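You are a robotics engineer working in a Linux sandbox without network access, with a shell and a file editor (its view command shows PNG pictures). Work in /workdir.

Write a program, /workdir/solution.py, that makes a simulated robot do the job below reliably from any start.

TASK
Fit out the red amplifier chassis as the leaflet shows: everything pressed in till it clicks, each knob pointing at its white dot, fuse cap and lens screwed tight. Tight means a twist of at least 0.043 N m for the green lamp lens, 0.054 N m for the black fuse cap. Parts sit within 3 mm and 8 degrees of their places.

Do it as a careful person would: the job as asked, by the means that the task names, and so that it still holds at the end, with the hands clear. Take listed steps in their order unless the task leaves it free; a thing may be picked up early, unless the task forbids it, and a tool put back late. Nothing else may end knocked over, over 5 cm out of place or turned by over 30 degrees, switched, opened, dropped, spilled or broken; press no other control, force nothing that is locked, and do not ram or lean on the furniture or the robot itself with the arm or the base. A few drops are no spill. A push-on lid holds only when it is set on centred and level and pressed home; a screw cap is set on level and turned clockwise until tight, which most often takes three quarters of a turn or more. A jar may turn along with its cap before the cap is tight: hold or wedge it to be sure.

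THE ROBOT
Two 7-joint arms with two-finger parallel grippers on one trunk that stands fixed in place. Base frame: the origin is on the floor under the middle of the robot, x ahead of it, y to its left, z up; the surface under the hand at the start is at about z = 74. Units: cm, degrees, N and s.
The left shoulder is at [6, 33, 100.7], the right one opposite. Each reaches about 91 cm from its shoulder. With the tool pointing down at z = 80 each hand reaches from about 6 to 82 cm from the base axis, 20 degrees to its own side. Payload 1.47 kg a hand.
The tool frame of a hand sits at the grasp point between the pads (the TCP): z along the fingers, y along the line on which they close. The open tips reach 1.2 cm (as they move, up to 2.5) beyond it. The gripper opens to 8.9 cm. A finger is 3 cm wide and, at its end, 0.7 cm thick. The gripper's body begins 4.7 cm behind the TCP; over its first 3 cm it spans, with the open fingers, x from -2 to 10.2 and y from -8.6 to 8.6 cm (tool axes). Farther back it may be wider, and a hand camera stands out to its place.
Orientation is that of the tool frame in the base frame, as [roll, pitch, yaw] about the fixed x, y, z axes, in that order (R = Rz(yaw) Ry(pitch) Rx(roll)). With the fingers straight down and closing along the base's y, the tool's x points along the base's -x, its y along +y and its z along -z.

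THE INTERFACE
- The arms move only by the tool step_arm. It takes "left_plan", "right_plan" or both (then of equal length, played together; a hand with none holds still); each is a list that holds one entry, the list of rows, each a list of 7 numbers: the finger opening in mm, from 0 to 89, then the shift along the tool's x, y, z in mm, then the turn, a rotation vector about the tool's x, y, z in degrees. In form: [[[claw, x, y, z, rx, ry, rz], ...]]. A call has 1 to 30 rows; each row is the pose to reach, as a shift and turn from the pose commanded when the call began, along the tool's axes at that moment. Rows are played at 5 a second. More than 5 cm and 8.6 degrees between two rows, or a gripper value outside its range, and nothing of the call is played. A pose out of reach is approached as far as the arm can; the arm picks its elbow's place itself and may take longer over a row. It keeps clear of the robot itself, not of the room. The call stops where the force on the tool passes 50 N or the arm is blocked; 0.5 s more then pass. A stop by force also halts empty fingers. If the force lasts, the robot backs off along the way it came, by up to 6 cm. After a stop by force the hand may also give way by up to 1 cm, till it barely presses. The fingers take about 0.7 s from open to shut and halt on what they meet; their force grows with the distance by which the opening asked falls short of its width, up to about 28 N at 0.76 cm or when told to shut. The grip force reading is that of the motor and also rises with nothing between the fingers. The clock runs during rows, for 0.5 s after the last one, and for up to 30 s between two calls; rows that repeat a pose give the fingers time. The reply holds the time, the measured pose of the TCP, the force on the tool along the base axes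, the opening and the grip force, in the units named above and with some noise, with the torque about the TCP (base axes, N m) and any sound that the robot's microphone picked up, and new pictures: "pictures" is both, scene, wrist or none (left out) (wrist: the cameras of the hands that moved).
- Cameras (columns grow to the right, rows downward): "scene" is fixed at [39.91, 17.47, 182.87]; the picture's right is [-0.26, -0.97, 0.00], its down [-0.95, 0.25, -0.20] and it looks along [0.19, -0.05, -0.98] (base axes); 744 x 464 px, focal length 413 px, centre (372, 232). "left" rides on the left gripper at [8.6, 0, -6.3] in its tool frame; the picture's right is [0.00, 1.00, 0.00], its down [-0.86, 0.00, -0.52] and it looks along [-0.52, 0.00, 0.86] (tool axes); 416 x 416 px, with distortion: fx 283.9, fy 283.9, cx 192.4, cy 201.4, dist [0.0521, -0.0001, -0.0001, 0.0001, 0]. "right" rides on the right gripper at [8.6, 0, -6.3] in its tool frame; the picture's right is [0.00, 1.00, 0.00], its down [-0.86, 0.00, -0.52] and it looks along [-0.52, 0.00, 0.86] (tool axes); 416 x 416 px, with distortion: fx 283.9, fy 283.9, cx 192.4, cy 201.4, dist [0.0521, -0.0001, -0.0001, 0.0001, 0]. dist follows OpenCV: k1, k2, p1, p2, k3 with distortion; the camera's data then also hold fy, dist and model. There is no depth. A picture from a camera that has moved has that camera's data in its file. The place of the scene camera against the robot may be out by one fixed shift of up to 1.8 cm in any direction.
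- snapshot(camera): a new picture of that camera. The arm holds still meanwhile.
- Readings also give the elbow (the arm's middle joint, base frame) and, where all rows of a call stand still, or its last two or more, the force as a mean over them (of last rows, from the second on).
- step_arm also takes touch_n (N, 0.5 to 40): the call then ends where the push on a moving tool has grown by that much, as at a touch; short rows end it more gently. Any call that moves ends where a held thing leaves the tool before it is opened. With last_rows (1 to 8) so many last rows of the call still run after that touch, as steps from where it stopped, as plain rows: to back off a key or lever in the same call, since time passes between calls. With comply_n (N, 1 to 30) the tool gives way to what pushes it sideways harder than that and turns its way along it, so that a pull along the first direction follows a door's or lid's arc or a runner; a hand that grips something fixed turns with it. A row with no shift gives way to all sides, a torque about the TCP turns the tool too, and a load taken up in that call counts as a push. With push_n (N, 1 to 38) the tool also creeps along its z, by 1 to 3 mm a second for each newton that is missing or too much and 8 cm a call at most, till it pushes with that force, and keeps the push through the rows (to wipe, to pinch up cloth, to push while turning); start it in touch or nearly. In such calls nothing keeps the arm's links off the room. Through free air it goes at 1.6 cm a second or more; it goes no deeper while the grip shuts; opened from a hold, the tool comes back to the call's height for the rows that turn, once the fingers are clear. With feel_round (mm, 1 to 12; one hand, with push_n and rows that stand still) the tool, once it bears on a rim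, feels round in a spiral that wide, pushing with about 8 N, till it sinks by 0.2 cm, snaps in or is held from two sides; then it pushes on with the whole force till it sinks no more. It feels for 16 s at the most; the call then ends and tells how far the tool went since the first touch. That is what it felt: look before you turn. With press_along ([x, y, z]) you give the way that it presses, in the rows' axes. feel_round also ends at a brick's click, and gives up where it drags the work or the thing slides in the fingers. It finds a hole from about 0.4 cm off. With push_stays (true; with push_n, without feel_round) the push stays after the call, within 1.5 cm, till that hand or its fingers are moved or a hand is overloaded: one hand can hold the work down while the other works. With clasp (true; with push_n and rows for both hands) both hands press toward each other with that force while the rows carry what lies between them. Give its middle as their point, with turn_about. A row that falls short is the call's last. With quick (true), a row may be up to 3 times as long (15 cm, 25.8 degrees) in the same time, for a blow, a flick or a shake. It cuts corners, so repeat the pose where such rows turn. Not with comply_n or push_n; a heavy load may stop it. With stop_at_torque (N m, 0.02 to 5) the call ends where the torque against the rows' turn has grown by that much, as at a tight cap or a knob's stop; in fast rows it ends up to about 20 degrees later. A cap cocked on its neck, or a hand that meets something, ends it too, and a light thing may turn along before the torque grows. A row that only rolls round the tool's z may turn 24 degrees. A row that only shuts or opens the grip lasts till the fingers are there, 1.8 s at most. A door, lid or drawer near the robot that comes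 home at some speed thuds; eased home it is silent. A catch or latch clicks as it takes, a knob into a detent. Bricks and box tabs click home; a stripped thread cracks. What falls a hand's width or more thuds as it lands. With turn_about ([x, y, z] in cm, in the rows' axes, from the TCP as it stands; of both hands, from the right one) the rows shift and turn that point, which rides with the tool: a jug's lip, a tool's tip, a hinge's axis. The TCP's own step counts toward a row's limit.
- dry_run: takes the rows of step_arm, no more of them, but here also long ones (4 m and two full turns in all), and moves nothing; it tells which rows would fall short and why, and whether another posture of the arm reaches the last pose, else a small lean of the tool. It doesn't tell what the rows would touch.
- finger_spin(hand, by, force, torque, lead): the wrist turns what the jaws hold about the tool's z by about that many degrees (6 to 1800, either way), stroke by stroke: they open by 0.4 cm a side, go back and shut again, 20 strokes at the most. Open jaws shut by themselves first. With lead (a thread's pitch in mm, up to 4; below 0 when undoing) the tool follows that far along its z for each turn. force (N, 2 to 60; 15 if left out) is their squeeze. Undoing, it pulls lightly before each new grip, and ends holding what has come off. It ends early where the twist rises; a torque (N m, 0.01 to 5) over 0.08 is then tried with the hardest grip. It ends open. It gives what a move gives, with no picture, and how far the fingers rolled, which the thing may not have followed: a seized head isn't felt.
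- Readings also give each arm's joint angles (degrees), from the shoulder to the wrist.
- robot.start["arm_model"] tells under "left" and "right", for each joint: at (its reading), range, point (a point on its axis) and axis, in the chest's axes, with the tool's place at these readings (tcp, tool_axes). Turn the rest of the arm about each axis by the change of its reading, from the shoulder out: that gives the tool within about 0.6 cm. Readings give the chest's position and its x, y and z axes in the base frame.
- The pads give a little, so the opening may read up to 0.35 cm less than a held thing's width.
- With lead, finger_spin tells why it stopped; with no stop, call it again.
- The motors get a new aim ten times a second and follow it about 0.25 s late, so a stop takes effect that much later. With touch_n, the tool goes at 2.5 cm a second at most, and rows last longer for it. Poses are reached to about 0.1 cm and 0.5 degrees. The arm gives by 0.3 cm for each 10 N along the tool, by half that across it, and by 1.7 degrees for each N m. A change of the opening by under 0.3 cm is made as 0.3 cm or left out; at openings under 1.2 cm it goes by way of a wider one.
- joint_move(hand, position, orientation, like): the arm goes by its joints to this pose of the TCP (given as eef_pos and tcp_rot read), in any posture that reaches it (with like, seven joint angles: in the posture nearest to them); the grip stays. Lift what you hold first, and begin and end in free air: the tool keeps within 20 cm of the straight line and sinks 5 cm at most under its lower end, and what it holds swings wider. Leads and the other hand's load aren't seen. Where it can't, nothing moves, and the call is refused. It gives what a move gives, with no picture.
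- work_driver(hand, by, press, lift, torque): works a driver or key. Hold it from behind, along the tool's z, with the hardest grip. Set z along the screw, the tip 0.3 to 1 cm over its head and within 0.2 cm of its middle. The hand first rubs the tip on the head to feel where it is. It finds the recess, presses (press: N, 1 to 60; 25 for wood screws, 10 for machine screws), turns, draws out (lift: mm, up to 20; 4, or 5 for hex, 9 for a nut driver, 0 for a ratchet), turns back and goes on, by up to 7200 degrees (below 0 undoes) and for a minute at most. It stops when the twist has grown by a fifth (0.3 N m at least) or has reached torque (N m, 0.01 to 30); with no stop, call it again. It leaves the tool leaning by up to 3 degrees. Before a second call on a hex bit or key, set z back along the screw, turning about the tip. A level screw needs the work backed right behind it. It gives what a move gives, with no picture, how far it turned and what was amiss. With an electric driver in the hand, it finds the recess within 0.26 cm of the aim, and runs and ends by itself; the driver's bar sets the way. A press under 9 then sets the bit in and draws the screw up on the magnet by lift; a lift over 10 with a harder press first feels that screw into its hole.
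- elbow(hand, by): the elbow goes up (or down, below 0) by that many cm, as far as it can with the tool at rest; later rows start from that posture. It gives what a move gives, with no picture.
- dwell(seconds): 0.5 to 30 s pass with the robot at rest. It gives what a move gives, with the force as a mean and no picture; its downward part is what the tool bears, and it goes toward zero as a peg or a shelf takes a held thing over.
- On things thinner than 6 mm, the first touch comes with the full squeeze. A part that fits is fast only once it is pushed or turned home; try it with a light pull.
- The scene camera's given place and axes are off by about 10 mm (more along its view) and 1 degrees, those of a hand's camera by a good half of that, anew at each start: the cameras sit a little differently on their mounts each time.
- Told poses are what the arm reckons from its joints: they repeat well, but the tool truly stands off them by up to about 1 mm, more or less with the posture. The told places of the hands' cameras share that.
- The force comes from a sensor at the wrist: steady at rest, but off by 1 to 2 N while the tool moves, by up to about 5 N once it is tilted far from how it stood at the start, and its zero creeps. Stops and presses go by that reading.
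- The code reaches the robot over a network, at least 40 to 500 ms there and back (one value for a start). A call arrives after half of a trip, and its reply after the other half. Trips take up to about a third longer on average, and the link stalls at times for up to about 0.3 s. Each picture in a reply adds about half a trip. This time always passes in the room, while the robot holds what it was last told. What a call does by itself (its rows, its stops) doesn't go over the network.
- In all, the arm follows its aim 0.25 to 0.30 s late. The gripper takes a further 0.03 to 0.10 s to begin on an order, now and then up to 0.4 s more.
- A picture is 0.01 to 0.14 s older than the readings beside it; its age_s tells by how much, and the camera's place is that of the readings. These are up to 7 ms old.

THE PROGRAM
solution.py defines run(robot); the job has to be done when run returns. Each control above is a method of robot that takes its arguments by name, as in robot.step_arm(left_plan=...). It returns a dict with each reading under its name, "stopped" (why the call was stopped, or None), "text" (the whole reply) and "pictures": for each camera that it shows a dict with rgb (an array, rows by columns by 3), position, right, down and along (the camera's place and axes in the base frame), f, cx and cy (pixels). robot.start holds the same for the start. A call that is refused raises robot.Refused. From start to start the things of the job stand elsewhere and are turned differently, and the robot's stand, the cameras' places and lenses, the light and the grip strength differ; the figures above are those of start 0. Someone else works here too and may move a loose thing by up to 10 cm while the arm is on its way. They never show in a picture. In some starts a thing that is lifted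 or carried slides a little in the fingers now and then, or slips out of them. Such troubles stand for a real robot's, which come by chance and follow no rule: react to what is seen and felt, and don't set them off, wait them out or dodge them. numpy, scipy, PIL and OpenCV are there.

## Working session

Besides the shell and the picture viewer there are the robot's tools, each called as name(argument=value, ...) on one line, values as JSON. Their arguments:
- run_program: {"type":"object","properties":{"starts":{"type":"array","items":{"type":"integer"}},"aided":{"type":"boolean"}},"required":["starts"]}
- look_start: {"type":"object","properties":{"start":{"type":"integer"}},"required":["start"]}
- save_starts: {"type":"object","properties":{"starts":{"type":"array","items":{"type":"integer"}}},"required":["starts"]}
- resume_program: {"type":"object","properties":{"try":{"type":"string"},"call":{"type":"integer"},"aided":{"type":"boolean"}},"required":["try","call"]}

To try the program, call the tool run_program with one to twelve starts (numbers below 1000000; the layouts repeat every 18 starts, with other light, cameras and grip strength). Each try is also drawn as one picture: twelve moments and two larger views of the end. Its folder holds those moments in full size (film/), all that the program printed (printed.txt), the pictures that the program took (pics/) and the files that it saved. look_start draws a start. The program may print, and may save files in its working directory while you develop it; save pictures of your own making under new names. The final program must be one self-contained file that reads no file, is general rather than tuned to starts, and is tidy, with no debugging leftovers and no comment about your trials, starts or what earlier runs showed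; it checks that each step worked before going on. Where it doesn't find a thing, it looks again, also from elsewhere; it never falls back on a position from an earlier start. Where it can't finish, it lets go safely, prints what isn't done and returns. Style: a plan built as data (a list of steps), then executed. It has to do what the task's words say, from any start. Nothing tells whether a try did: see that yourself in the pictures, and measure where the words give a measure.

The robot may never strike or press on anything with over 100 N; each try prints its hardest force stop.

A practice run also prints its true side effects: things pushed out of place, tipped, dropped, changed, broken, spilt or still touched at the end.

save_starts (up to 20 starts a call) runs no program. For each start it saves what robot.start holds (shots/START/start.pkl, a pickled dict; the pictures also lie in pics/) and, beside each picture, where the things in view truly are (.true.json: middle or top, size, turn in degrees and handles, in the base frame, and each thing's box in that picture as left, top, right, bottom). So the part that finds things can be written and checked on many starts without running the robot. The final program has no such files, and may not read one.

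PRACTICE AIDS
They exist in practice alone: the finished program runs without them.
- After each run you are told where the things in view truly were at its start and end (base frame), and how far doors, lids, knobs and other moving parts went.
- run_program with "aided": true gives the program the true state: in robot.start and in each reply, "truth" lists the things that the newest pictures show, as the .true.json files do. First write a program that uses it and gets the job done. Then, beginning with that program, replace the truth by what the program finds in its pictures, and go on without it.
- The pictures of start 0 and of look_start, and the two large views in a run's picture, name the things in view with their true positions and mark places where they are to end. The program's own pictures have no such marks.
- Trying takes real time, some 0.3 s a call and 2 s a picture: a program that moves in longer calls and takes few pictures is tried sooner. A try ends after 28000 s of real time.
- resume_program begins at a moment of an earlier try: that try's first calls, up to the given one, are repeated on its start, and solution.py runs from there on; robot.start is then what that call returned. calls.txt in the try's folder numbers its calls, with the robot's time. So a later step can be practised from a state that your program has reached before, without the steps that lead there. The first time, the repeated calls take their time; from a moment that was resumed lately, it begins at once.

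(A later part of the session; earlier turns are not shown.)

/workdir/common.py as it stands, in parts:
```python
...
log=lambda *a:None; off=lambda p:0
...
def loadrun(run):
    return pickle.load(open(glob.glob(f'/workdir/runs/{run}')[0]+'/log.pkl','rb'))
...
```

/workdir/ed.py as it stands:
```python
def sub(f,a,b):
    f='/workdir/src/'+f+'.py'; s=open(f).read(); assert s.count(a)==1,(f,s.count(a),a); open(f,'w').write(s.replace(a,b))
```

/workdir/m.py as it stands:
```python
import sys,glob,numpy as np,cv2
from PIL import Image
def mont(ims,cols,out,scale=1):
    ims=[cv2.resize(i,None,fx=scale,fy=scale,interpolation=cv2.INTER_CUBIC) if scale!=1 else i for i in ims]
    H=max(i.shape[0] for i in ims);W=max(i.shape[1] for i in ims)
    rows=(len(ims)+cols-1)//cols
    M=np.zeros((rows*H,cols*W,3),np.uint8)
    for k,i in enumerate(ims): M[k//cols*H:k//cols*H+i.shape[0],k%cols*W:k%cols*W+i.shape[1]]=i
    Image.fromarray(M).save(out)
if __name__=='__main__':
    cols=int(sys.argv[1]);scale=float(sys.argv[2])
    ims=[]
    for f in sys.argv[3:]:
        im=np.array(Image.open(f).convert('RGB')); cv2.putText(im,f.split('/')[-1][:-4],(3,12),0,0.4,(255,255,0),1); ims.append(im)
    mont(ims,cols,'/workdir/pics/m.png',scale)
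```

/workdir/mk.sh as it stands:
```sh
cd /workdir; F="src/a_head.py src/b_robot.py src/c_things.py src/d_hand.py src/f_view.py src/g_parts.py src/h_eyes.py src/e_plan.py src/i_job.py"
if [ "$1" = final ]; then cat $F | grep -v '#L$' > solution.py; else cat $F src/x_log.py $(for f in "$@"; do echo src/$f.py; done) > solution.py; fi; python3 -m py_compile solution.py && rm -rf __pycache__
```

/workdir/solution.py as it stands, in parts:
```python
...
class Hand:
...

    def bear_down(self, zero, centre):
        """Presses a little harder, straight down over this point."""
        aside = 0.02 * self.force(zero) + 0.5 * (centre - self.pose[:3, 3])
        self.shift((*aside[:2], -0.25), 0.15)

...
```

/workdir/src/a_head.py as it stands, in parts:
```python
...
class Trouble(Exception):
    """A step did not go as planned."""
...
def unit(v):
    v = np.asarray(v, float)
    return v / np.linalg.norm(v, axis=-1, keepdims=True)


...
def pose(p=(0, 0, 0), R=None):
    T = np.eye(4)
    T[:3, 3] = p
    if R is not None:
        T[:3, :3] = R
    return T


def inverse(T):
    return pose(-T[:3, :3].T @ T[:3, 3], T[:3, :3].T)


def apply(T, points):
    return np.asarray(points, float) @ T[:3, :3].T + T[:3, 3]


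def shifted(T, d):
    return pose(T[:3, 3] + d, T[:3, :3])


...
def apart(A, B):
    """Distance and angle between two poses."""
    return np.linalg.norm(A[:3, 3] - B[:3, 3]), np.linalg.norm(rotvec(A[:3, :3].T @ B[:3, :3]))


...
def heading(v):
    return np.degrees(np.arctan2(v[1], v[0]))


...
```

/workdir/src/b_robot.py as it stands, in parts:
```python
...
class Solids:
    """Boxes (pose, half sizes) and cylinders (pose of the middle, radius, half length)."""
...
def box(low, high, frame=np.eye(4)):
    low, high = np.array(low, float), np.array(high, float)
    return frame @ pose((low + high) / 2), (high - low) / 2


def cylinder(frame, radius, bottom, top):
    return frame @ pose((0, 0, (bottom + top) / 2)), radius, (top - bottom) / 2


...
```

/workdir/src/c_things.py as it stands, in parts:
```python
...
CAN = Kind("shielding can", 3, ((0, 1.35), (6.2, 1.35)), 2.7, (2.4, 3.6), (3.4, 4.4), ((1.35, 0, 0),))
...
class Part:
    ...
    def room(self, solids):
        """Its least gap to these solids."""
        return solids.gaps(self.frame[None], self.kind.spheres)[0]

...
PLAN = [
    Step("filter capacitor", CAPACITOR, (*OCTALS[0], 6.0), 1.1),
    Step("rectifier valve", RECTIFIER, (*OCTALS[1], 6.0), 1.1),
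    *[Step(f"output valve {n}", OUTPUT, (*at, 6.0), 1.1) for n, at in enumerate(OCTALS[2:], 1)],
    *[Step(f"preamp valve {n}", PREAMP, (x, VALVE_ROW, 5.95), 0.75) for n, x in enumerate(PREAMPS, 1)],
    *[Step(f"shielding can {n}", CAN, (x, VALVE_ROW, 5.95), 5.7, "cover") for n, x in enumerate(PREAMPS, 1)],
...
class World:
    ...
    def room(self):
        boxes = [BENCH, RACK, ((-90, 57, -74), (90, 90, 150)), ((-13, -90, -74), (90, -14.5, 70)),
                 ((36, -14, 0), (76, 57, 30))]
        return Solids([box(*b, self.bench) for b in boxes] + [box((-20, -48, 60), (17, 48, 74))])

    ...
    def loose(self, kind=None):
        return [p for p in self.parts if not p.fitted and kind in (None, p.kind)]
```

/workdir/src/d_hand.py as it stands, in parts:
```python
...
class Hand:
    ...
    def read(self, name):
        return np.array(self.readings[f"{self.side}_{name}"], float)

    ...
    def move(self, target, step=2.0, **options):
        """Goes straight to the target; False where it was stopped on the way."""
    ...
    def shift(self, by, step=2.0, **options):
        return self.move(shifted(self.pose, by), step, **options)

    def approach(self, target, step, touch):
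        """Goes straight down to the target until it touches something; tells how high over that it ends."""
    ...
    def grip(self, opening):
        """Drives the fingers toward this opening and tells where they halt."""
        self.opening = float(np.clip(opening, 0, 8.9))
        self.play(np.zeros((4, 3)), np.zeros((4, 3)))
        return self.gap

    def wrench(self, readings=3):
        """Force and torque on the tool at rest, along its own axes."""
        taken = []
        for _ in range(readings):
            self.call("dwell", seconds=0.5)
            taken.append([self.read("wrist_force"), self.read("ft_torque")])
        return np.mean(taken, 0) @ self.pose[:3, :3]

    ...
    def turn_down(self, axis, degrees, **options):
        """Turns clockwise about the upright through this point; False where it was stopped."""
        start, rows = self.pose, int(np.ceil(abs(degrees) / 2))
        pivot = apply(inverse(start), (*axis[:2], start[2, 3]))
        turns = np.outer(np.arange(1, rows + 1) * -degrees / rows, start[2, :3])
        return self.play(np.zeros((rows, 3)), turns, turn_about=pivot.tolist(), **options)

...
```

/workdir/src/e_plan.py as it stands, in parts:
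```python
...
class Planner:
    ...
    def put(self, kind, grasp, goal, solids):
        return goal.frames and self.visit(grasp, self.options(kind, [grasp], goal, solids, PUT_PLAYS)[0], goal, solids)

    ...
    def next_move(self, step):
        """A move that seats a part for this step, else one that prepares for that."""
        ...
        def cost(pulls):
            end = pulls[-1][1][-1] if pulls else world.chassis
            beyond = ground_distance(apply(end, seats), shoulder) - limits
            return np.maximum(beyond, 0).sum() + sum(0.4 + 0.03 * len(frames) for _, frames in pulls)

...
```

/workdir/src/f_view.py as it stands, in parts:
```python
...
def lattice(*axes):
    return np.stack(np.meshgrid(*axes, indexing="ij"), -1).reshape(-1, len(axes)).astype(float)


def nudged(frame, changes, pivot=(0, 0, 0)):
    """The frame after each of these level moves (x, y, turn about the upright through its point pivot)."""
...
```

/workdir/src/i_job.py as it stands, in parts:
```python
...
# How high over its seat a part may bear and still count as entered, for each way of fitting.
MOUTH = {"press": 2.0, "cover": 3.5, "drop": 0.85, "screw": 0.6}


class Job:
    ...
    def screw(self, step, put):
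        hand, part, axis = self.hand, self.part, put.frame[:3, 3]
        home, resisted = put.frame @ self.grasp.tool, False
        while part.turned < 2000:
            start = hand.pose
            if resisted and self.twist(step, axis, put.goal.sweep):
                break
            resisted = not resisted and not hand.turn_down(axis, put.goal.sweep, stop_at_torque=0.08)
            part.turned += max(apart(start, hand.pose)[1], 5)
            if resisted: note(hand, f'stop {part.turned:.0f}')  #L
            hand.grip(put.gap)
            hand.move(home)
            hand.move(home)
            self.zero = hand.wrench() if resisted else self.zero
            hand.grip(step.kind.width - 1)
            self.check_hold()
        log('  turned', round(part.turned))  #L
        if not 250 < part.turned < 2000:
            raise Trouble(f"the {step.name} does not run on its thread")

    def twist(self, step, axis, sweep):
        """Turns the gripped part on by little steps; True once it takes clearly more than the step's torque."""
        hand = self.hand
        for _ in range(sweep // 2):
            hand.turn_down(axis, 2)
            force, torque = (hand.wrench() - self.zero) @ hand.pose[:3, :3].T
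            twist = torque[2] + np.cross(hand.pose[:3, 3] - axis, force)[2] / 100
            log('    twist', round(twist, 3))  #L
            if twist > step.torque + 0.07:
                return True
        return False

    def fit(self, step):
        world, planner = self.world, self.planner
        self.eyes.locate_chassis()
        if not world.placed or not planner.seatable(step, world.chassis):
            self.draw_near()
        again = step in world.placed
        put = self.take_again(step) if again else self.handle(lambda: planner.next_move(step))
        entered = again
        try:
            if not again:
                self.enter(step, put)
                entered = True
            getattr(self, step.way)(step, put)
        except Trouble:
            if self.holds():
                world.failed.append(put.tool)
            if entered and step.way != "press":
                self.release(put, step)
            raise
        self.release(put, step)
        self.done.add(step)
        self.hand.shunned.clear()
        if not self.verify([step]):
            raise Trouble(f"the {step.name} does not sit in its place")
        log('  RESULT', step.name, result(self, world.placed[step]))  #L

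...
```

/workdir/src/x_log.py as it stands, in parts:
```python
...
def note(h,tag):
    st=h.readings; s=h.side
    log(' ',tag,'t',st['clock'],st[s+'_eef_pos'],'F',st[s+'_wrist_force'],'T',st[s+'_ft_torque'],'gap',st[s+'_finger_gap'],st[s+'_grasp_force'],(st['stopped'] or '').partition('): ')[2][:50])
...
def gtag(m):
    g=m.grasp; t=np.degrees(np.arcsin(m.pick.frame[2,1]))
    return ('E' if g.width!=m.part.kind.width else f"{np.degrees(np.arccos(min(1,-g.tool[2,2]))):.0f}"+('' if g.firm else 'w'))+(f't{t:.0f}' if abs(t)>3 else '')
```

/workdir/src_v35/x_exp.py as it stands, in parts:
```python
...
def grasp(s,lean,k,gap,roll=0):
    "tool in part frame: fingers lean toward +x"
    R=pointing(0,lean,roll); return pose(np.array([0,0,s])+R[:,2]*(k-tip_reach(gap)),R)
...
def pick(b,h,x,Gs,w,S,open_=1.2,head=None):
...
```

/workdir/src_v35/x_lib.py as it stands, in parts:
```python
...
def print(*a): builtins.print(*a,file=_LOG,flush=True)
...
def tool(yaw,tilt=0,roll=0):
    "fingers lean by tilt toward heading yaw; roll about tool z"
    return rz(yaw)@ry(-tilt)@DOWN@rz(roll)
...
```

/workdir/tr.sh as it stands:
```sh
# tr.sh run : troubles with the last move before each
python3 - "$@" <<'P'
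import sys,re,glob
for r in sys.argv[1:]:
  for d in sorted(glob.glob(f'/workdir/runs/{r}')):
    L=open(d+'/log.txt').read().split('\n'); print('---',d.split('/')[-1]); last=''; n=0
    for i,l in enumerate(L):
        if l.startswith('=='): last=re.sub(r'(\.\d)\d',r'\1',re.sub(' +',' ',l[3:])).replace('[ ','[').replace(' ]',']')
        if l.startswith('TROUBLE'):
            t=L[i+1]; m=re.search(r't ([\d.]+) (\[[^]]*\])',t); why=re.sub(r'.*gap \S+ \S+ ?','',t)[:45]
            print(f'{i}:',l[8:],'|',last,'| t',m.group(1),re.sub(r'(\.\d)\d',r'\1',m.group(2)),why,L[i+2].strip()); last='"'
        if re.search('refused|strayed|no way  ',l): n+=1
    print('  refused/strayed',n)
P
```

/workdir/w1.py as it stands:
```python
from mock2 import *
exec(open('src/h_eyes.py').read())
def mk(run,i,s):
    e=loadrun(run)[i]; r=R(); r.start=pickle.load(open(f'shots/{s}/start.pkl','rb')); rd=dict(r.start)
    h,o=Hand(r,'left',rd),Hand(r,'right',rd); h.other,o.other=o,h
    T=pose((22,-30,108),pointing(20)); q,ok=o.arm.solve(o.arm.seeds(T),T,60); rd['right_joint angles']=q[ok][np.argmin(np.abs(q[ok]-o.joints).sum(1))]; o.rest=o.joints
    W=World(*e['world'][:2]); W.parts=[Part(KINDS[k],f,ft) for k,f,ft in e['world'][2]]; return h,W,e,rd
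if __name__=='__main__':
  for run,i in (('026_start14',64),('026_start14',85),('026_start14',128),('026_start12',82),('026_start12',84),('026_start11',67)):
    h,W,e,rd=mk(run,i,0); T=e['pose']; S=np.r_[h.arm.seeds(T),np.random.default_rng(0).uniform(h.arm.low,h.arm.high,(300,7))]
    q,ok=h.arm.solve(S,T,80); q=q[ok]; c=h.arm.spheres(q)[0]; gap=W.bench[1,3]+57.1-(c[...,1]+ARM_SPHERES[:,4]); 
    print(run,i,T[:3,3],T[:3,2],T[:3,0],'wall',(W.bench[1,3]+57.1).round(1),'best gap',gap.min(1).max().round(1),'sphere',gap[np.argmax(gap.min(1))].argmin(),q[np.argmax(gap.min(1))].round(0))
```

```bash
cd /workdir && python3 - <<'P'
from ed import sub
sub('c_things','Solids([box((-0.6, -1.27, 0.8), (0.6, 1.8, 2), self.frame)]','Solids([box((-0.75, -1.42, 0.8), (0.75, 1.9, 2.1), self.frame)]')
sub('c_things','''# poses of the tool in which a part did not go home''','''# poses of the tool that have not worked''')
sub('e_plan','''            cost[(difference[..., :3].max((1, 2)) < 0.2) & (difference[..., 3].max(1) < 2.5)] += 20
''','''            similar = (difference[..., :3].max((1, 2)) < 0.2) & (difference[..., 3].max(1) < 2.5)
            cost[similar] += 20 if goal.place == "seat" else np.inf
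''')
sub('e_plan','''        if move is None:
            raise Trouble(f"the hand has no way to the {step.kind.name}")
''','''        if move is None:
            self.world.failed.clear()
            raise Trouble(f"the hand has no way to the {step.kind.name}")
''')
sub('e_plan','''    for depth, aside, roll in lattice(depths, (0, -0.9, 0.9) if kind.length < 7.5 else (), (0, 180)):
''','''    depths = np.unique([*depths, depths[1] - min(kind.outline[0][1], kind.outline[-1][1]) / 2])
    for depth, aside, roll in lattice(depths, (0, -0.45, 0.45, -0.9, 0.9) if kind.length < 7.5 else (), (0, 180)):
''')
sub('e_plan','[0, -8, 8, -16, 16, -25, 25, -33, 33, -42, 42]','[0, -8, 8, -16, 16, -25, 25, -33, 33, -42, 42, -50, 50]')
sub('i_job','''        hand = self.hand
        hand.move(shifted(tool, rise * Z))
        if hand.approach(shifted(tool, 1.5 * Z), 0.5, 5) > 0.3 or hand.approach(tool, 0.25, 5) > 0.3:
''','''        hand, back = self.hand, unit(Z - tool[2, 1] * tool[:3, 1])
        hand.move(shifted(tool, rise * Z))
        if hand.approach(shifted(tool, 1.5 * back), 0.5, 5) > 0.3 or hand.approach(tool, 0.25, 5) > 0.3:
            self.world.failed.append(tool)
''')
sub('i_job','"""Comes down round a part and grips it."""','"""Comes down round a part, at last square to the line between the pads, and grips it."""')
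P
cat > w21.py <<'P'
from w1 import *
h,W,e,rd=mk('036_start103',126,13); PL=Planner(h,W); rng=np.random.default_rng(0)
part=[p for p in W.loose(CAN)][0]; f0=part.frame; wall=Solids(W.room().boxes[2:3]); step=PLAN[9]
for n in range(14):
    while n:
        part.frame=nudged(f0,(rng.uniform(-.3,12) if n>6 else rng.uniform(-.4,.4),rng.uniform(-.3,.8),rng.uniform(-20,20)),(0,0,3.1))[0]
        ends=apply(part.frame,[(0,0,0),(0,0,6.2)]); g=57.1-(apply(inverse(W.bench),ends)[:,1].max()+1.35*abs(part.frame[0,2]))
        if -0.05<g<0.35: break
    t=time.time()
    try: m=PL.next_move(step); r=(gtag(m),m.put.goal.place,m.grasp.tool[:3,3],m.pick.gap)
    except Trouble as x: r=x
    print(apply(inverse(W.bench),part.middle)[:2],round(heading(part.frame[:3,2])),r,round(time.time()-t))
P
OMP_NUM_THREADS=1 python3 w21.py; awk '$2>1870 && $2<1905' runs/036_start101/calls.txt | tr '\n' ';'
```

```text
[-10.24  54.88] 165 ('Et-25', 'bench', array([-1.59,  0.45,  3.1 ]), np.float64(7.7)) 2
[-10.63  55.48] -178 ('Et-25', 'bench', array([-2.27,  0.9 ,  3.1 ]), np.float64(7.7)) 2
[-10.54  55.32] 171 ('Et-25', 'bench', array([-2.27,  0.9 ,  3.1 ]), np.float64(7.7)) 2
[-9.85 55.33] 171 ('Et-25', 'bench', array([-2.27,  0.9 ,  3.1 ]), np.float64(7.7)) 2
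[-10.25  55.56] -177 ('Et-25', 'bench', array([-2.27,  0.9 ,  3.1 ]), np.float64(7.7)) 2
[-10.57  55.5 ] 177 ('Et-25', 'bench', array([-2.27,  0.9 ,  3.1 ]), np.float64(7.7)) 2
[-10.37  54.75] 163 ('Et-25', 'bench', array([-1.59,  0.45,  3.1 ]), np.float64(7.7)) 3
[-5.31 55.26] -175 ('Et-25', 'bench', array([-2.27,  0.45,  3.1 ]), np.float64(7.7)) 2
[-5.44 55.38] 174 ('Et-25', 'bench', array([-2.27,  0.9 ,  3.1 ]), np.float64(7.7)) 2
[-8.71 55.65] -179 ('Et-25', 'bench', array([-2.27,  0.9 ,  3.1 ]), np.float64(7.7)) 2
[ 1.26 54.97] 167 ('Et-25', 'bench', array([-2.27,  0.45,  3.1 ]), np.float64(7.7)) 2
[-3.43 54.78] 166 ('Et-25', 'bench', array([-1.59,  0.45,  3.1 ]), np.float64(7.7)) 3
[-3.43 55.23] -176 ('Et-25', 'bench', array([-2.27,  0.45,  3.1 ]), np.float64(7.7)) 3
[-1.61 54.67] 161 ('Et-25', 'bench', array([-1.59,  0.45,  3.1 ]), np.float64(7.7)) 2
1017 1870.5 s dwell;1018 1871.5 s step_arm;1019 1872.8 s dwell;1020 1874.0 s dwell;1021 1875.3 s dwell;1022 1876.3 s step_arm;1023 1877.6 s dwell;1024 1878.9 s dwell;1025 1880.1 s dwell;1026 1881.2 s step_arm;1027 1882.4 s dwell;1028 1883.7 s dwell;1029 1885.0 s dwell;1030 1886.0 s step_arm;1031 1887.2 s dwell;1032 1888.5 s dwell;1033 1889.8 s dwell;1034 1890.8 s step_arm;1035 1892.1 s dwell;1036 1893.4 s dwell;1037 1894.6 s dwell;1038 1895.6 s step_arm;1039 1896.9 s dwell;1040 1898.2 s dwell;1041 1899.4 s dwell;1042 1900.5 s step_arm;1043 1901.7 s dwell;1044 1903.0 s dwell;1045 1904.2 s dwell;
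```

```bash
cd /workdir && awk '$2>1903 && $2<1925' runs/036_start101/calls.txt | tr '\n' ';'; cat > src/e14.py <<'P'

def run(robot):
    job = Job(robot); hand = job.hand
    LENS_HOME, CAP_HOME = np.array(@L), np.array(@C)
    def crank(axis, home, width, tag, gap):
        for stroke in range(2):
            hand.grip(gap); hand.move(home); hand.move(home); zero = hand.wrench(); hand.grip(width - 1); out = []
            for n in range(16):
                start = hand.pose; hand.turn_down(axis, 2)
                force, torque = (hand.wrench() - zero) @ hand.pose[:3, :3].T
                out.append(f'{torque[2] + np.cross(hand.pose[:3, 3] - axis, force)[2] / 100:.2f}/{apart(start, hand.pose)[1]:.1f}')
            log(tag, stroke, ' '.join(out)); note(hand, 'end')
        hand.grip(gap); hand.move(home); hand.shift(8 * Z)
    crank(np.array(@CA), CAP_HOME, 2.0, 'cap', 3.06)
    hand.move(shifted(LENS_HOME, 9 * Z)); hand.approach(LENS_HOME, 0.3, 5)
    crank(np.array(@LA), LENS_HOME, 2.0, 'lens', 3.06)
P
python3 - <<'P'
from common import *
E=loadrun('036_start101'); C=E[114]['world'][1]; s=open('src/e14.py').read()
for tag,i,st in (('L',108,PLAN[11]),('C',114,PLAN[12])):
    T=shifted(E[i]['pose'],-(st.travel+2.5)*Z); a=apply(C,st.seat); print(T[:3,3],a)
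    s=s.replace(f'@{tag}A',str(a.round(3).tolist())).replace(f'@{tag})',str(T.round(5).tolist())+')')
open('src/e14.py','w').write(s)
P
sh mk.sh e14
```

```text
1045 1904.2 s dwell;1046 1905.2 s step_arm;1047 1906.5 s dwell;1048 1907.8 s dwell;1049 1909.0 s dwell;1050 1910.0 s step_arm;1051 1911.3 s dwell;1052 1912.6 s dwell;1053 1913.9 s dwell;1054 1915.7 s step_arm;1055 1917.1 s step_arm;1056 1918.3 s step_arm;1057 1919.4 s step_arm;1058 1920.7 s joint_move;1059 1923.5 s joint_move;1060 1924.6 s joint_move;[65.87 -1.9  83.34] [65.67 -1.79 80.24]
[64.65 -8.29 84.65] [64.47 -8.18 81.24]
```

resume_program(try="runs/036_start101", call=1053, aided=true)

```text
start 101: the program ran to its end; ended at 2281 s after 293 calls; force stops 0; side effects: none; picture: runs/037_start101/film.png
truly, at the start (base frame, cm): red amplifier chassis middle [74.1, 7.9, 79.5], turned -101.0 degrees; white cartridge fuse middle [52.5, -8.0, 75.6], turned -90.0 degrees; small preamp valve middle [52.5, 33.5, 77.7], turned -90.0 degrees; silver shielding can middle [45.4, 30.3, 75.3], turned 44.0 degrees; small preamp valve middle [52.5, 28.3, 77.7], turned -90.0 degrees; silver shielding can middle [48.2, 44.4, 75.3], turned -146.0 degrees; small preamp valve middle [42.7, 44.9, 75.0], turned -133.0 degrees; silver shielding can middle [66.5, 43.6, 75.3], turned 9.0 degrees; black-based output valve middle [52.5, 17.0, 78.8], turned -90.0 degrees; black-based output valve middle [52.5, 10.4, 78.8], turned -90.0 degrees; tan-based rectifier valve middle [52.5, 3.8, 79.7], turned -90.0 degrees; blue filter capacitor middle [52.5, -2.8, 78.1], turned -90.0 degrees; cream pointer knob middle [44.3, 21.8, 75.0], turned -28.0 degrees; cream pointer knob middle [45.0,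 15.1, 75.0], turned -107.0 degrees; cream pointer knob middle [46.1, 10.9, 75.0], turned -85.0 degrees; cream pointer knob middle [46.3, 4.0, 75.0], turned 115.0 degrees
truly, at the end (base frame, cm): red amplifier chassis middle [74.1, 7.9, 79.5], turned -101.0 degrees; small preamp valve middle [76.7, 19.4, 82.8], turned -101.0 degrees; silver shielding can middle [76.7, 19.4, 83.1], turned 168.0 degrees; small preamp valve middle [77.9, 25.5, 82.8], turned -90.0 degrees; silver shielding can middle [75.6, 13.3, 83.1], turned 147.0 degrees; small preamp valve middle [75.6, 13.3, 82.9], turned 154.0 degrees; silver shielding can middle [77.9, 25.5, 83.1], turned -171.0 degrees; black-based output valve middle [72.8, -1.6, 84.3], turned -99.0 degrees; black-based output valve middle [74.2, 5.8, 84.3], turned -86.0 degrees; tan-based rectifier valve middle [71.4, -9.4, 85.2], turned -91.0 degrees; blue filter capacitor middle [83.8, 22.8, 83.7], turned -106.0 degrees; cream pointer knob middle [44.3, 21.8, 75.0], turned -28.0 degrees; cream pointer knob middle [45.0, 15.1, 75.0], turned -107.0 degrees; cream pointer knob middle [46.1, 10.9, 75.0], turned -85.0 degrees; cream pointer knob middle [46.3, 4.0, 75.0], turned 115.0 degrees; cream pointer knob middle [40.9, 0.7, 75.0], turned 155.0 degrees
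```

```bash
cd /workdir; cut -c1-260 runs/037*/log.txt
```

```text
cap 0 0.02/2.1 0.11/1.3 0.10/2.5 0.08/1.9 -0.02/1.9 0.01/2.2 0.01/2.2 -0.07/1.9 -0.03/1.9 0.02/2.3 0.04/2.1 0.09/1.6 0.25/1.8 0.19/1.9 0.14/2.3 0.23/1.7
  end t 1997.8 [64.68, -8.38, 84.59] F [2.9, 2.2, -0.7] T [-0.03, 0.11, 0.2] gap 2.07 26.3 
cap 1 0.03/1.8 0.12/1.9 0.08/2.0 0.02/2.2 0.03/2.0 -0.00/2.3 -0.07/2.0 -0.05/2.1 -0.01/1.9 0.02/2.0 0.11/1.5 0.18/2.2 0.22/1.8 0.12/2.3 0.22/1.7 0.23/2.0
  end t 2085.6 [64.6, -8.29, 84.57] F [0.8, 3.6, -0.4] T [0.01, 0.02, 0.22] gap 2.07 28.2 
lens 0 0.04/1.7 0.06/2.1 0.07/1.8 0.18/2.1 0.14/1.9 0.13/2.1 0.12/1.9 0.09/2.4 0.07/1.9 0.03/2.0 0.01/2.2 -0.06/2.3 -0.08/1.9 0.05/1.8 0.12/1.6 0.16/2.1
  end t 2187.6 [65.77, -1.89, 83.26] F [1.2, 3.5, -0.3] T [0.07, 0.05, 0.17] gap 1.96 25.5 
lens 1 0.20/1.6 0.22/2.2 0.19/1.7 0.16/2.2 0.14/2.1 0.12/2.0 0.11/2.0 0.11/2.0 0.05/2.4 0.02/1.8 -0.06/2.2 -0.08/2.1 -0.06/2.0 -0.02/1.7 0.08/1.9 0.21/1.9
  end t 2275.6 [65.77, -1.85, 83.34] F [0.9, 2.9, 0.1] T [0.15, -0.03, 0.18] gap 1.96 25.4 
```

```bash
cd /workdir && python3 - <<'P'
from ed import sub
sub('i_job','if resisted and self.twist(step, axis, put.goal.sweep):','if resisted and self.tighten(step, put):')
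sub('i_job','if not 250 < part.turned < 2000:','if not THREAD[0] < part.turned < THREAD[1]:')
sub('i_job','while part.turned < 2000:','while part.turned < THREAD[1]:')
sub('i_job','''"screw": 0.6}
''','''"screw": 0.6}
THREAD = (800, 2000)    # the least and the most turning that a screwed part may take
''')
s=open('src/i_job.py').read()
a=s.index('    def twist(self'); b=s.index('    def fit(self')
s=s[:a]+'''    def tighten(self, step, put):
        """Turns the gripped part on by little steps; True, with open fingers, once it bears more than the step's torque.

        The sensor's zero drifts as the tool turns, so a high reading is checked against one with open fingers."""
        hand, axis, enough = self.hand, put.frame[:3, 3], step.torque + 0.05
        for _ in range(put.goal.sweep // 2):
            hand.turn_down(axis, 2)
            gripped = hand.wrench()
            log('    twist', round(hand.twist(gripped - self.zero, axis), 3))  #L
            if hand.twist(gripped - self.zero, axis) > enough + 0.01:
                hand.grip(put.gap)
                self.zero = hand.wrench()
                log('    twist', f'({hand.twist(gripped - self.zero, axis):.3f})')  #L
                if hand.twist(gripped - self.zero, axis) > enough:
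                    return True
                hand.grip(step.kind.width - 1)
        return False

'''+s[b:]
s=s.replace("True, with open fingers, once it bears more than the step's torque.","True, with open fingers, once it is clearly tight.")
open('src/i_job.py','w').write(s)
sub('d_hand','''    def bear_down(self''','''    def twist(self, wrench, axis):
        """The torque of this wrench about the upright through a point."""
        force, torque = wrench @ self.pose[:3, :3].T
        return torque[2] + np.cross(self.pose[:3, 3] - axis, force)[2] / 100

    def bear_down(self''')
P
sh mk.sh final; awk 'length>120' solution.py; sh mk.sh; grep -B12 -A4 "TROUBLE the fuse cap" runs/036_start94/log.txt | cut -c1-170; grep -A14 "^== shielding can.*seat" runs/036_start94/log.txt | grep "touch\|feel\|snap\|RESULT" | cut -c1-110; python3 pv.py 4 0.9 036_start94:124,125,126,127
```

```text
            return Solids([box((-0.75, -1.42, 0.8), (0.75, 1.9, 2.1), self.frame)], [cylinder(self.frame, 0.95, 0, 0.8)])
    twist 0.072
    twist 0.074
    twist 0.148
  turned 1069
  inspect #122 0.58 [0.32 0.  ]
  RESULT lamp lens #122 err  real 1361s
  chassis (array([-0.01, -0.02]), np.float64(0.03)) err [0.   0.06] -0.1
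  confirm 1.0 [-0.34 -0.1 ] 0.0 #125 err 
== fuse cap [ 52.42 -11.38  75.23] s 15 -> seat [71.48 -3.93 81.08] 60
  last look 0.88 [0.04 0.  ]
  confirm 0.99 [ 0.   -0.02] 0.0 #126 err 
  grip short t 1567.2 [52.62, -11.63, 77.58] F [0.8, -0.2, 0.6] T [0.05, 0.14, -0.04] gap 1.01 0.1 
TROUBLE the fuse cap is not between the pads
  then t 1567.2 [52.62, -11.63, 77.58] F [0.8, -0.2, 0.6] T [0.05, 0.14, -0.04] gap 1.01 0.1 
      #127
  chassis (array([-0.01, -0.01]), np.float64(0.03)) err [0.   0.06] -0.1
  inspect #129 0.51 [0.06 0.  ]
  touch [-0.03  0.01  1.05] t 986.5 [76.66, 31.59, 85.17] F [0.7, -0.2, 0.6] T [0.03, 0.14, -0.01] gap 2.69 25
    heard  snap
  feel [-0.27  0.21  0.28] t 1010.6 [76.38, 31.91, 84.38] F [3.0, 0.1, -0.4] T [0.18, 0.2, -0.05] gap 2.69 24.
  touch [-0.05  0.06  0.41] t 1082.4 [76.24, 25.67, 84.22] F [0.4, 0.1, 0.7] T [0.05, 0.05, 0.0] gap 2.69 25.7
    heard  snap
  touch [-0.03  0.03  0.78] t 1159.5 [76.72, 19.52, 84.81] F [0.4, -0.4, 0.3] T [0.08, 0.17, 0.02] gap 2.59 23
```

View /workdir/pics/m.png

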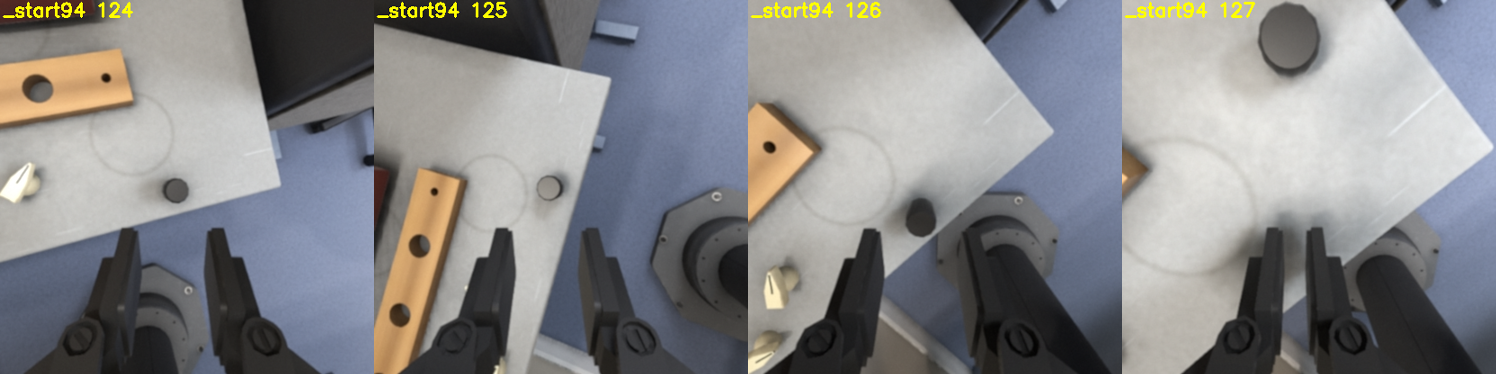

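```bash
cd /workdir && python3 - <<'P'
from ed import sub
sub('c_things','''            return Solids([box((-0.75, -1.42, 0.8), (0.75, 1.9, 2.1), self.frame)], [cylinder(self.frame, 0.95, 0, 0.8)])
''','''            blade = box((-0.75, -1.42, 0.8), (0.75, 1.9, 2.1), self.frame)
            return Solids([blade], [cylinder(self.frame, 0.95, 0, 0.8)])
''')
P
sh mk.sh; OMP_NUM_THREADS=1 python3 mock2.py | grep -c "FAIL\|LOOP\|NOCLEAR\|STILLFAR"; rm -rf src_v36; cp -r src src_v36
```

```text
0
```

run_program(starts=[105,107,121,110,115,124,117,120,108,109,111,114], aided=true)

```text
start 105: the program ran to its end; ended at 2898 s after 1573 calls; force stops 0; side effects: none; picture: runs/038_start105/film.png
truly, at the start (base frame, cm): red amplifier chassis middle [74.9, 21.0, 79.5], turned -91.0 degrees; white cartridge fuse middle [57.5, -3.0, 75.6], turned -90.0 degrees; small preamp valve middle [47.1, 50.9, 75.0], turned 103.0 degrees; silver shielding can middle [53.9, 41.2, 75.3], turned -124.0 degrees; small preamp valve middle [47.0, 38.9, 75.0], turned -92.0 degrees; silver shielding can middle [58.2, 48.9, 75.3], turned -80.0 degrees; small preamp valve middle [52.9, 50.2, 75.0], turned 72.0 degrees; silver shielding can middle [49.4, 31.0, 77.1], turned -71.0 degrees; black-based output valve middle [57.5, 22.0, 78.8], turned -90.0 degrees; black-based output valve middle [57.5, 15.4, 78.8], turned -90.0 degrees; tan-based rectifier valve middle [57.5, 8.8, 79.7], turned -90.0 degrees; blue filter capacitor middle [68.9, -10.0, 75.7], turned 45.0 degrees; cream pointer knob middle [49.3, 25.7, 75.0], turned 101.0 degrees; cream pointer knob middle [51.5, 15.9, 75.0], turned -102.0 degrees; cream pointer knob middle [46.5, 18.3, 75.0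], turned -25.0 degrees; cream pointer knob middle [48.8, 11.4, 75.0], turned -67.0 degrees
truly, at the end (base frame, cm): red amplifier chassis middle [74.9, 20.9, 79.5], turned -91.0 degrees; silver shielding can middle [75.5, 26.5, 83.1], turned 159.0 degrees; silver shielding can middle [75.6, 32.7, 83.1], turned 165.0 degrees; small preamp valve middle [75.6, 26.5, 82.9], turned 7.0 degrees; silver shielding can middle [75.7, 38.9, 83.1], turned -67.0 degrees; black-based output valve middle [75.3, 11.4, 84.3], turned -94.0 degrees; black-based output valve middle [75.4, 18.9, 84.3], turned -84.0 degrees; tan-based rectifier valve middle [75.1, 3.4, 85.2], turned -88.0 degrees; blue filter capacitor middle [82.1, 37.3, 83.7], turned 168.0 degrees; cream pointer knob middle [68.7, 17.2, 81.1], turned -91.0 degrees; cream pointer knob middle [68.8, 22.8, 81.1], turned -91.0 degrees; cream pointer knob middle [68.9, 28.4, 81.1], turned -91.0 degrees; cream pointer knob middle [69.0, 33.9, 81.1], turned -91.0 degrees; cream pointer knob middle [69.1, 39.5, 81.1], turned -91.0 degrees; green lamp lens middle [68.3, 10.1, 81.0], turned -48.0 degrees; black fuse cap middle [68.2, 3.6, 82.2], turned 145.0 degrees

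start 107: the simulator could not run this start; take another

start 121: the program ran to its end; ended at 2740 s after 1471 calls; force stops 0; side effects: none; picture: runs/038_start121/film.png
truly, at the start (base frame, cm): red amplifier chassis middle [74.0, 23.7, 79.5], turned -92.0 degrees; white cartridge fuse middle [52.5, 2.0, 75.6], turned -90.0 degrees; small preamp valve middle [47.2, 39.0, 75.0], turned 124.0 degrees; silver shielding can middle [46.6, 43.4, 75.3], turned -165.0 degrees; small preamp valve middle [48.6, 26.3, 75.0], turned 92.0 degrees; silver shielding can middle [66.9, 52.3, 75.3], turned -8.0 degrees; small preamp valve middle [41.2, 34.0, 75.0], turned 107.0 degrees; silver shielding can middle [42.1, 56.7, 75.3], turned 44.0 degrees; black-based output valve middle [51.2, 53.1, 75.5], turned 120.0 degrees; black-based output valve middle [52.5, 20.4, 78.8], turned -90.0 degrees; tan-based rectifier valve middle [54.4, -6.0, 75.8], turned -123.0 degrees; blue filter capacitor middle [44.5, -8.8, 75.7], turned -93.0 degrees; cream pointer knob middle [58.6, 37.5, 75.0], turned -21.0 degrees; cream pointer knob middle [44.6, 26.6, 75.0], turned 180.0 degrees; cream pointer knob middle [46.6, 16.7, 75.0], turned -84.0 degrees; cream pointer knob middle [42.2, 20.2, 75.0], turned 93.0 degrees
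truly, at the end (base frame, cm): red amplifier chassis middle [74.0, 23.7, 79.5], turned -92.0 degrees; silver shielding can middle [75.1, 41.6, 83.1], turned 171.0 degrees; silver shielding can middle [74.9, 35.4, 83.1], turned -160.0 degrees; silver shielding can middle [74.7, 29.2, 83.1], turned 132.0 degrees; black-based output valve middle [74.5, 21.6, 84.3], turned 147.0 degrees; black-based output valve middle [74.3, 14.1, 84.3], turned -90.0 degrees; tan-based rectifier valve middle [74.1, 6.2, 85.2], turned 143.0 degrees; blue filter capacitor middle [81.3, 40.0, 83.6], turned -174.0 degrees; cream pointer knob middle [68.4, 42.3, 81.1], turned -92.0 degrees; cream pointer knob middle [68.1, 31.1, 81.1], turned -92.0 degrees; cream pointer knob middle [68.3, 36.7, 81.1], turned -92.0 degrees; cream pointer knob middle [67.8, 19.9, 81.1], turned -92.0 degrees; cream pointer knob middle [67.9, 25.5, 81.1], turned -92.0 degrees; green lamp lens middle [67.3, 12.8, 81.0], turned 22.0 degrees; black fuse cap middle [67.2, 6.3, 82.2], turned -68.0 degrees

start 110: the simulator could not run this start; take another

start 115: the simulator could not run this start; take another

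start 124: the simulator could not run this start; take another

start 117: the simulator could not run this start; take another

start 120: the program ran to its end; ended at 2467 s after 1371 calls; force stops 0; side effects: va can0 on the floor; picture: runs/038_start120/film.png
truly, at the start (base frame, cm): red amplifier chassis middle [74.6, 5.3, 79.5], turned -105.0 degrees; white cartridge fuse middle [52.5, -8.0, 75.6], turned -90.0 degrees; small preamp valve middle [63.3, 33.4, 75.0], turned 146.0 degrees; silver shielding can middle [42.3, 45.8, 75.3], turned -42.0 degrees; small preamp valve middle [52.5, 28.3, 77.7], turned -90.0 degrees; silver shielding can middle [43.2, 24.7, 75.3], turned -141.0 degrees; small preamp valve middle [68.5, 31.7, 75.0], turned -72.0 degrees; silver shielding can middle [47.9, 45.7, 75.3], turned 54.0 degrees; black-based output valve middle [52.5, 17.0, 78.8], turned -90.0 degrees; black-based output valve middle [52.5, 10.4, 78.8], turned -90.0 degrees; tan-based rectifier valve middle [41.5, 31.2, 75.8], turned -86.0 degrees; blue filter capacitor middle [49.2, -14.8, 75.7], turned -160.0 degrees; cream pointer knob middle [48.0, 20.8, 75.0], turned 147.0 degrees; cream pointer knob middle [45.1, 15.5, 75.0], turned -107.0 degrees; cream pointer knob middle [45.5, 11.4, 75.0], turned -82.0 degrees; cream pointer knob middle [46.0, 5.8, 75.0], turned -64.0 degrees
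truly, at the end (base frame, cm): red amplifier chassis middle [74.6, 5.3, 79.5], turned -105.0 degrees; small preamp valve middle [78.1, 16.6, 82.9], turned 177.0 degrees; small preamp valve middle [79.7, 22.6, 82.8], turned -107.0 degrees; silver shielding can middle [78.1, 16.6, 83.1], turned 170.0 degrees; small preamp valve middle [76.5, 10.6, 82.8], turned 138.0 degrees; silver shielding can middle [79.7, 22.6, 83.1], turned 171.0 degrees; black-based output valve middle [72.6, -4.0, 84.3], turned -101.0 degrees; black-based output valve middle [74.5, 3.3, 84.3], turned -87.0 degrees; tan-based rectifier valve middle [70.6, -11.7, 85.2], turned 160.0 degrees; blue filter capacitor middle [85.4, 19.5, 83.7], turned 126.0 degrees; cream pointer knob middle [48.0, 20.8, 75.0], turned 147.0 degrees; cream pointer knob middle [45.1, 15.5, 75.0], turned -107.0 degrees; cream pointer knob middle [45.5, 11.4, 75.0], turned -82.0 degrees; cream pointer knob middle [46.0, 5.8, 75.0], turned -64.0 degrees; cream pointer knob middle [46.7, -0.9, 75.0], turned 176.0 degrees; green lamp lens middle [46.0, -5.8, 74.8], turned 46.0 degrees
Stopped: no shielding can is to be found. Not done: shielding can 3, fuse, lamp lens, fuse cap, knob 1, knob 2, knob 3, knob 4, knob 5.

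start 108: the program ran to its end; ended at 2781 s after 1495 calls; force stops 0; side effects: none; picture: runs/038_start108/film.png
truly, at the start (base frame, cm): red amplifier chassis middle [75.2, 15.7, 79.5], turned -95.0 degrees; white cartridge fuse middle [52.5, -8.0, 75.6], turned -90.0 degrees; small preamp valve middle [63.6, 14.7, 75.0], turned -90.0 degrees; silver shielding can middle [50.0, 42.4, 75.3], turned 128.0 degrees; small preamp valve middle [44.4, 27.0, 75.0], turned -178.0 degrees; silver shielding can middle [42.4, 21.0, 75.3], turned -83.0 degrees; small preamp valve middle [45.4, 44.9, 75.0], turned -167.0 degrees; silver shielding can middle [57.3, 39.9, 75.3], turned 111.0 degrees; black-based output valve middle [52.5, 17.0, 78.8], turned -90.0 degrees; black-based output valve middle [46.9, -8.9, 75.5], turned 138.0 degrees; tan-based rectifier valve middle [60.1, -15.2, 75.8], turned -113.0 degrees; blue filter capacitor middle [52.5, -2.8, 78.1], turned -90.0 degrees; cream pointer knob middle [46.8, 22.4, 75.0], turned -161.0 degrees; cream pointer knob middle [45.8, 14.8, 75.0], turned -97.0 degrees; cream pointer knob middle [45.0, 10.2, 75.0], turned -77.0 degrees; cream pointer knob middle [45.1, 5.4, 75.0], turned -72.0 degrees
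truly, at the end (base frame, cm): red amplifier chassis middle [75.2, 15.7, 79.5], turned -95.0 degrees; small preamp valve middle [76.3, 21.3, 82.9], turned 171.0 degrees; silver shielding can middle [76.2, 21.3, 83.1], turned 157.0 degrees; silver shielding can middle [77.3, 33.6, 83.1], turned 180.0 degrees; silver shielding can middle [76.8, 27.5, 83.1], turned 178.0 degrees; black-based output valve middle [74.9, 6.2, 84.3], turned -93.0 degrees; black-based output valve middle [75.6, 13.7, 84.3], turned 155.0 degrees; tan-based rectifier valve middle [74.2, -1.7, 85.2], turned 138.0 degrees; blue filter capacitor middle [83.5, 31.6, 83.6], turned -52.0 degrees; cream pointer knob middle [70.2, 29.1, 81.1], turned -95.0 degrees; cream pointer knob middle [69.2, 18.0, 81.1], turned -95.0 degrees; cream pointer knob middle [69.7, 23.6, 81.1], turned -95.0 degrees; cream pointer knob middle [68.7, 12.4, 81.1], turned -95.0 degrees; cream pointer knob middle [70.7, 34.7, 81.1], turned -95.0 degrees; green lamp lens middle [67.9, 5.4, 81.0], turned -170.0 degrees; black fuse cap middle [67.3, -1.1, 82.2], turned 84.0 degrees

start 109: the program ran to its end; ended at 3480 s after 1992 calls; force stops 0; side effects: none; picture: runs/038_start109/film.png
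truly, at the start (base frame, cm): red amplifier chassis middle [72.0, 21.9, 79.5], turned 88.0 degrees; white cartridge fuse middle [52.5, -3.0, 75.6], turned -90.0 degrees; small preamp valve middle [52.5, 48.6, 75.0], turned 93.0 degrees; silver shielding can middle [47.6, 48.6, 75.3], turned 37.0 degrees; small preamp valve middle [56.2, 35.9, 75.0], turned 77.0 degrees; silver shielding can middle [50.2, 42.5, 75.3], turned -179.0 degrees; small preamp valve middle [42.7, 44.4, 75.0], turned -145.0 degrees; silver shielding can middle [45.2, 33.3, 75.3], turned 10.0 degrees; black-based output valve middle [52.5, 22.0, 78.8], turned -90.0 degrees; black-based output valve middle [52.5, 15.4, 78.8], turned -90.0 degrees; tan-based rectifier valve middle [64.3, -11.5, 75.8], turned -111.0 degrees; blue filter capacitor middle [45.2, -14.5, 75.7], turned 75.0 degrees; cream pointer knob middle [45.6, 26.6, 75.0], turned -74.0 degrees; cream pointer knob middle [46.0, 21.1, 75.0], turned -23.0 degrees; cream pointer knob middle [43.2, 15.5, 75.0], turned -84.0 degrees; cream pointer knob middle [46.8, 10.6, 75.0], turned -64.0 degrees
truly, at the end (base frame, cm): red amplifier chassis middle [71.9, 21.9, 79.5], turned 88.0 degrees; small preamp valve middle [71.3, 16.3, 82.8], turned 155.0 degrees; silver shielding can middle [70.9, 3.9, 83.1], turned 159.0 degrees; silver shielding can middle [71.3, 16.3, 83.1], turned 169.0 degrees; silver shielding can middle [71.1, 10.1, 83.1], turned 164.0 degrees; black-based output valve middle [71.7, 31.4, 84.3], turned -63.0 degrees; black-based output valve middle [71.5, 23.9, 84.3], turned -78.0 degrees; tan-based rectifier valve middle [71.9, 39.4, 85.2], turned 170.0 degrees; blue filter capacitor middle [64.7, 5.6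, 83.7], turned 140.0 degrees; cream pointer knob middle [77.7, 8.8, 81.1], turned 88.0 degrees; cream pointer knob middle [77.6, 3.2, 81.1], turned 88.0 degrees; cream pointer knob middle [78.0, 20.0, 81.1], turned 89.0 degrees; cream pointer knob middle [77.9, 14.4, 81.1], turned 89.0 degrees; cream pointer knob middle [78.2, 25.6, 81.1], turned 88.0 degrees; green lamp lens middle [78.7, 32.7, 81.0], turned 6.0 degrees; black fuse cap middle [78.8, 39.2, 82.2], turned 161.0 degrees

start 111: the simulator could not run this start; take another

start 114: the simulator could not run this start; take another
```

```bash
cd /workdir; sh tr.sh '038*'; cat > tw.sh <<'P'
for r in runs/$1; do echo -n "${r##*_}: "; grep "^== lamp.*seat\|^== fuse cap.*seat\|^== again\|  stop\|twist\|turned" $r/log.txt | sed 's/^== \(.*\) \[.*\] s \([0-9]*\) .*\] / \1 \2\//; s/  stop \([0-9]*\).*/ |\1:/; s/    twist -\?0\..*/./; s/    twist //; s/  turned / =/' | tr -d '\n' | cut -c1-260; done
P
sh tw.sh '038*'
```

```text
--- 038_start105
155: the preamp valve has been moved | preamp valve [50.2 47.2 75.1] l 45 -> seat [75.6 26.4 80.1]  | t 944.7 [45.1, 45.7, 86.8]  #83
  refused/strayed 6
--- 038_start107
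  refused/strayed 0
--- 038_start108
  refused/strayed 3
--- 038_start109
285: the arm was stopped on its way | knob [43.3 3.5 75.0] s 18 -> seat [77.8 3.1 80.1]  | t 2657.2 [51.6, 7.7, 87.3] the held thing left the tool; the commanded p #128
  refused/strayed 15
--- 038_start110
  refused/strayed 0
--- 038_start111
  refused/strayed 0
--- 038_start114
  refused/strayed 0
--- 038_start115
  refused/strayed 0
--- 038_start117
  refused/strayed 0
--- 038_start120
194: the shielding can is not where it was | shielding can [43.1 24.6 75.4] l 72 -> seat [77.9 16.5 80.]  | t 1273.2 [38.0, 42.3, 87.0]  #93
212: no shielding can is to be found | " | t 1571.6 [63.5, 15.7, 95.0]  #141
230: no shielding can is to be found | " | t 1870.1 [63.4, 15.6, 95.0]  #189
248: no shielding can is to be found | " | t 2159.6 [63.5, 15.6, 95.0]  #237
267: no shielding can is to be found | " | t 2455.6 [63.5, 15.6, 95.0]  #285
  refused/strayed 3
--- 038_start121
  refused/strayed 13
--- 038_start124
  refused/strayed 0
start105:  lamp lens 15/60 |1086:.(0.154) =1086 fuse cap 40/60 |1069:......(0.108) =1069
start107: start108:  lamp lens 15/60 |65:.............................. |1091:..(0.178) =1091 fuse cap 40/60 |1076:.(0.236) =1076
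start109:  lamp lens 8/20 |1102:...(0.155) =1102 fuse cap 22/40 |1056:........(0.166) =1056
start110: start111: start114: start115: start117: start120: start121:  lamp lens 15/60 |1086:...(0.282) =1086 fuse cap 8/60 |1060:....(0.159) =1060
start124: 
```

```bash
cd /workdir && for s in 107 110 115 124 117 111 114 105; do echo "--- $s"; ls -la --time-style=full-iso runs/038_start$s | awk 'NR>3{print $5,substr($7,1,8),$9}' | tr '\n' ';'; echo; wc -l < runs/038_start$s/log.txt; tail -2 runs/038_start$s/log.txt | cut -c1-140; tail -1 runs/038_start$s/calls.txt 2>/dev/null; head -c 400 runs/038_start$s/printed.txt 2>/dev/null; done; df -h /workdir /tmp | cat; du -sh runs; free -m
```

```text
--- 107
4096 06:00:31 .link;154 06:00:32 log.txt;4096 06:00:31 pics;0 05:58:37 printed.txt;119175 05:58:37 solution.py;
3
mount [-0.92 -0.01 -1.16] [ 0.07 -0.    0.23] chassis [75.92 11.43 74.05] -96.17 err [-0.18  0.03] -0.2
bench [57.43 -8.02 74.05] -0.0
--- 110
4096 06:00:27 .link;151 06:00:29 log.txt;4096 06:00:27 pics;0 05:58:38 printed.txt;119175 05:58:38 solution.py;
3
mount [ 0.05  0.55 -0.18] [ 0.2   0.72 -0.34] chassis [84.78 14.79 74.05] 99.62 err [0.18 0.09] -0.4
bench [62.57 -7.99 74.05] 0.08
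--- 115
4096 06:00:39 .link;119 06:00:00 log.txt;4096 06:00:39 pics;0 05:59:20 printed.txt;119175 05:59:20 solution.py;
2
overview 0.81 0.8
mount [-0.06 -0.22  0.11] [ 0.27 -0.29  0.01] chassis [80.22 15.61 74.16] 84.3 err [ 0.12 -0.19] 0.3
--- 124
4096 06:00:40 .link;151 06:11:24 log.txt;4096 06:00:40 pics;0 05:58:59 printed.txt;119175 05:58:59 solution.py;
3
mount [-0.4  -0.44  0.08] [ 0.02 -0.1   0.08] chassis [82.83 21.72 73.97] 92.31 err [ 0.23 -0.08] 0.3
bench [57.56  1.89 73.97] 0.0
--- 117
4096 06:00:26 .link;153 06:00:26 log.txt;4096 06:00:26 pics;0 05:58:38 printed.txt;119175 05:58:37 solution.py;
3
mount [ 0.48 -0.2   0.58] [-0.36  0.02  0.37] chassis [83.56 15.38 74.1 ] -77.71 err [-0.04 -0.12] 0.3
bench [62.5  -8.06 74.1 ] -0.0
--- 111
4096 06:00:39 .link;155 06:11:24 log.txt;4096 06:00:39 pics;0 05:58:56 printed.txt;119175 05:58:56 solution.py;
3
mount [-0.12 -0.28  0.78] [-0.43 -0.24 -0.06] chassis [78.57 21.98 74.02] -110.25 err [-0.13  0.08] -0.3
bench [57.42 -2.94 74.02] -0.04
--- 114
4096 06:00:20 .link;153 06:00:21 log.txt;4096 06:00:20 pics;0 05:58:37 printed.txt;119175 05:58:37 solution.py;
3
mount [ 0.9   0.68 -0.04] [-0.31 -0.08  0.25] chassis [77.88 12.49 74.05] -86.96 err [-0.22  0.09] 0.0
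bench [62.38 -7.95 74.05] 0.04
--- 105
34285 00:00:00 calls.txt;4096 06:58:32 film;1560495 00:00:00 film.png;53825382 06:57:03 log.pkl;32378 06:57:03 log.txt;20480 06:57:02 pics;0 05:58:57 printed.txt;119175 05:58:57 solution.py;
418
  inspect #201 0.7 [0.08 1.25]
  inspect #202 0.7 [0.08 1.25]
1570 2897.9 s snapshot
Filesystem      Size  Used Avail Use% Mounted on
/dev/vda        252G  6.9G   75G   9% /
/dev/vda        252G  6.9G   75G   9% /
5.4G	runs
               total        used        free      shared  buff/cache   available
Mem:            3984         383        3478          13         362        3601
Swap:              0           0           0
```

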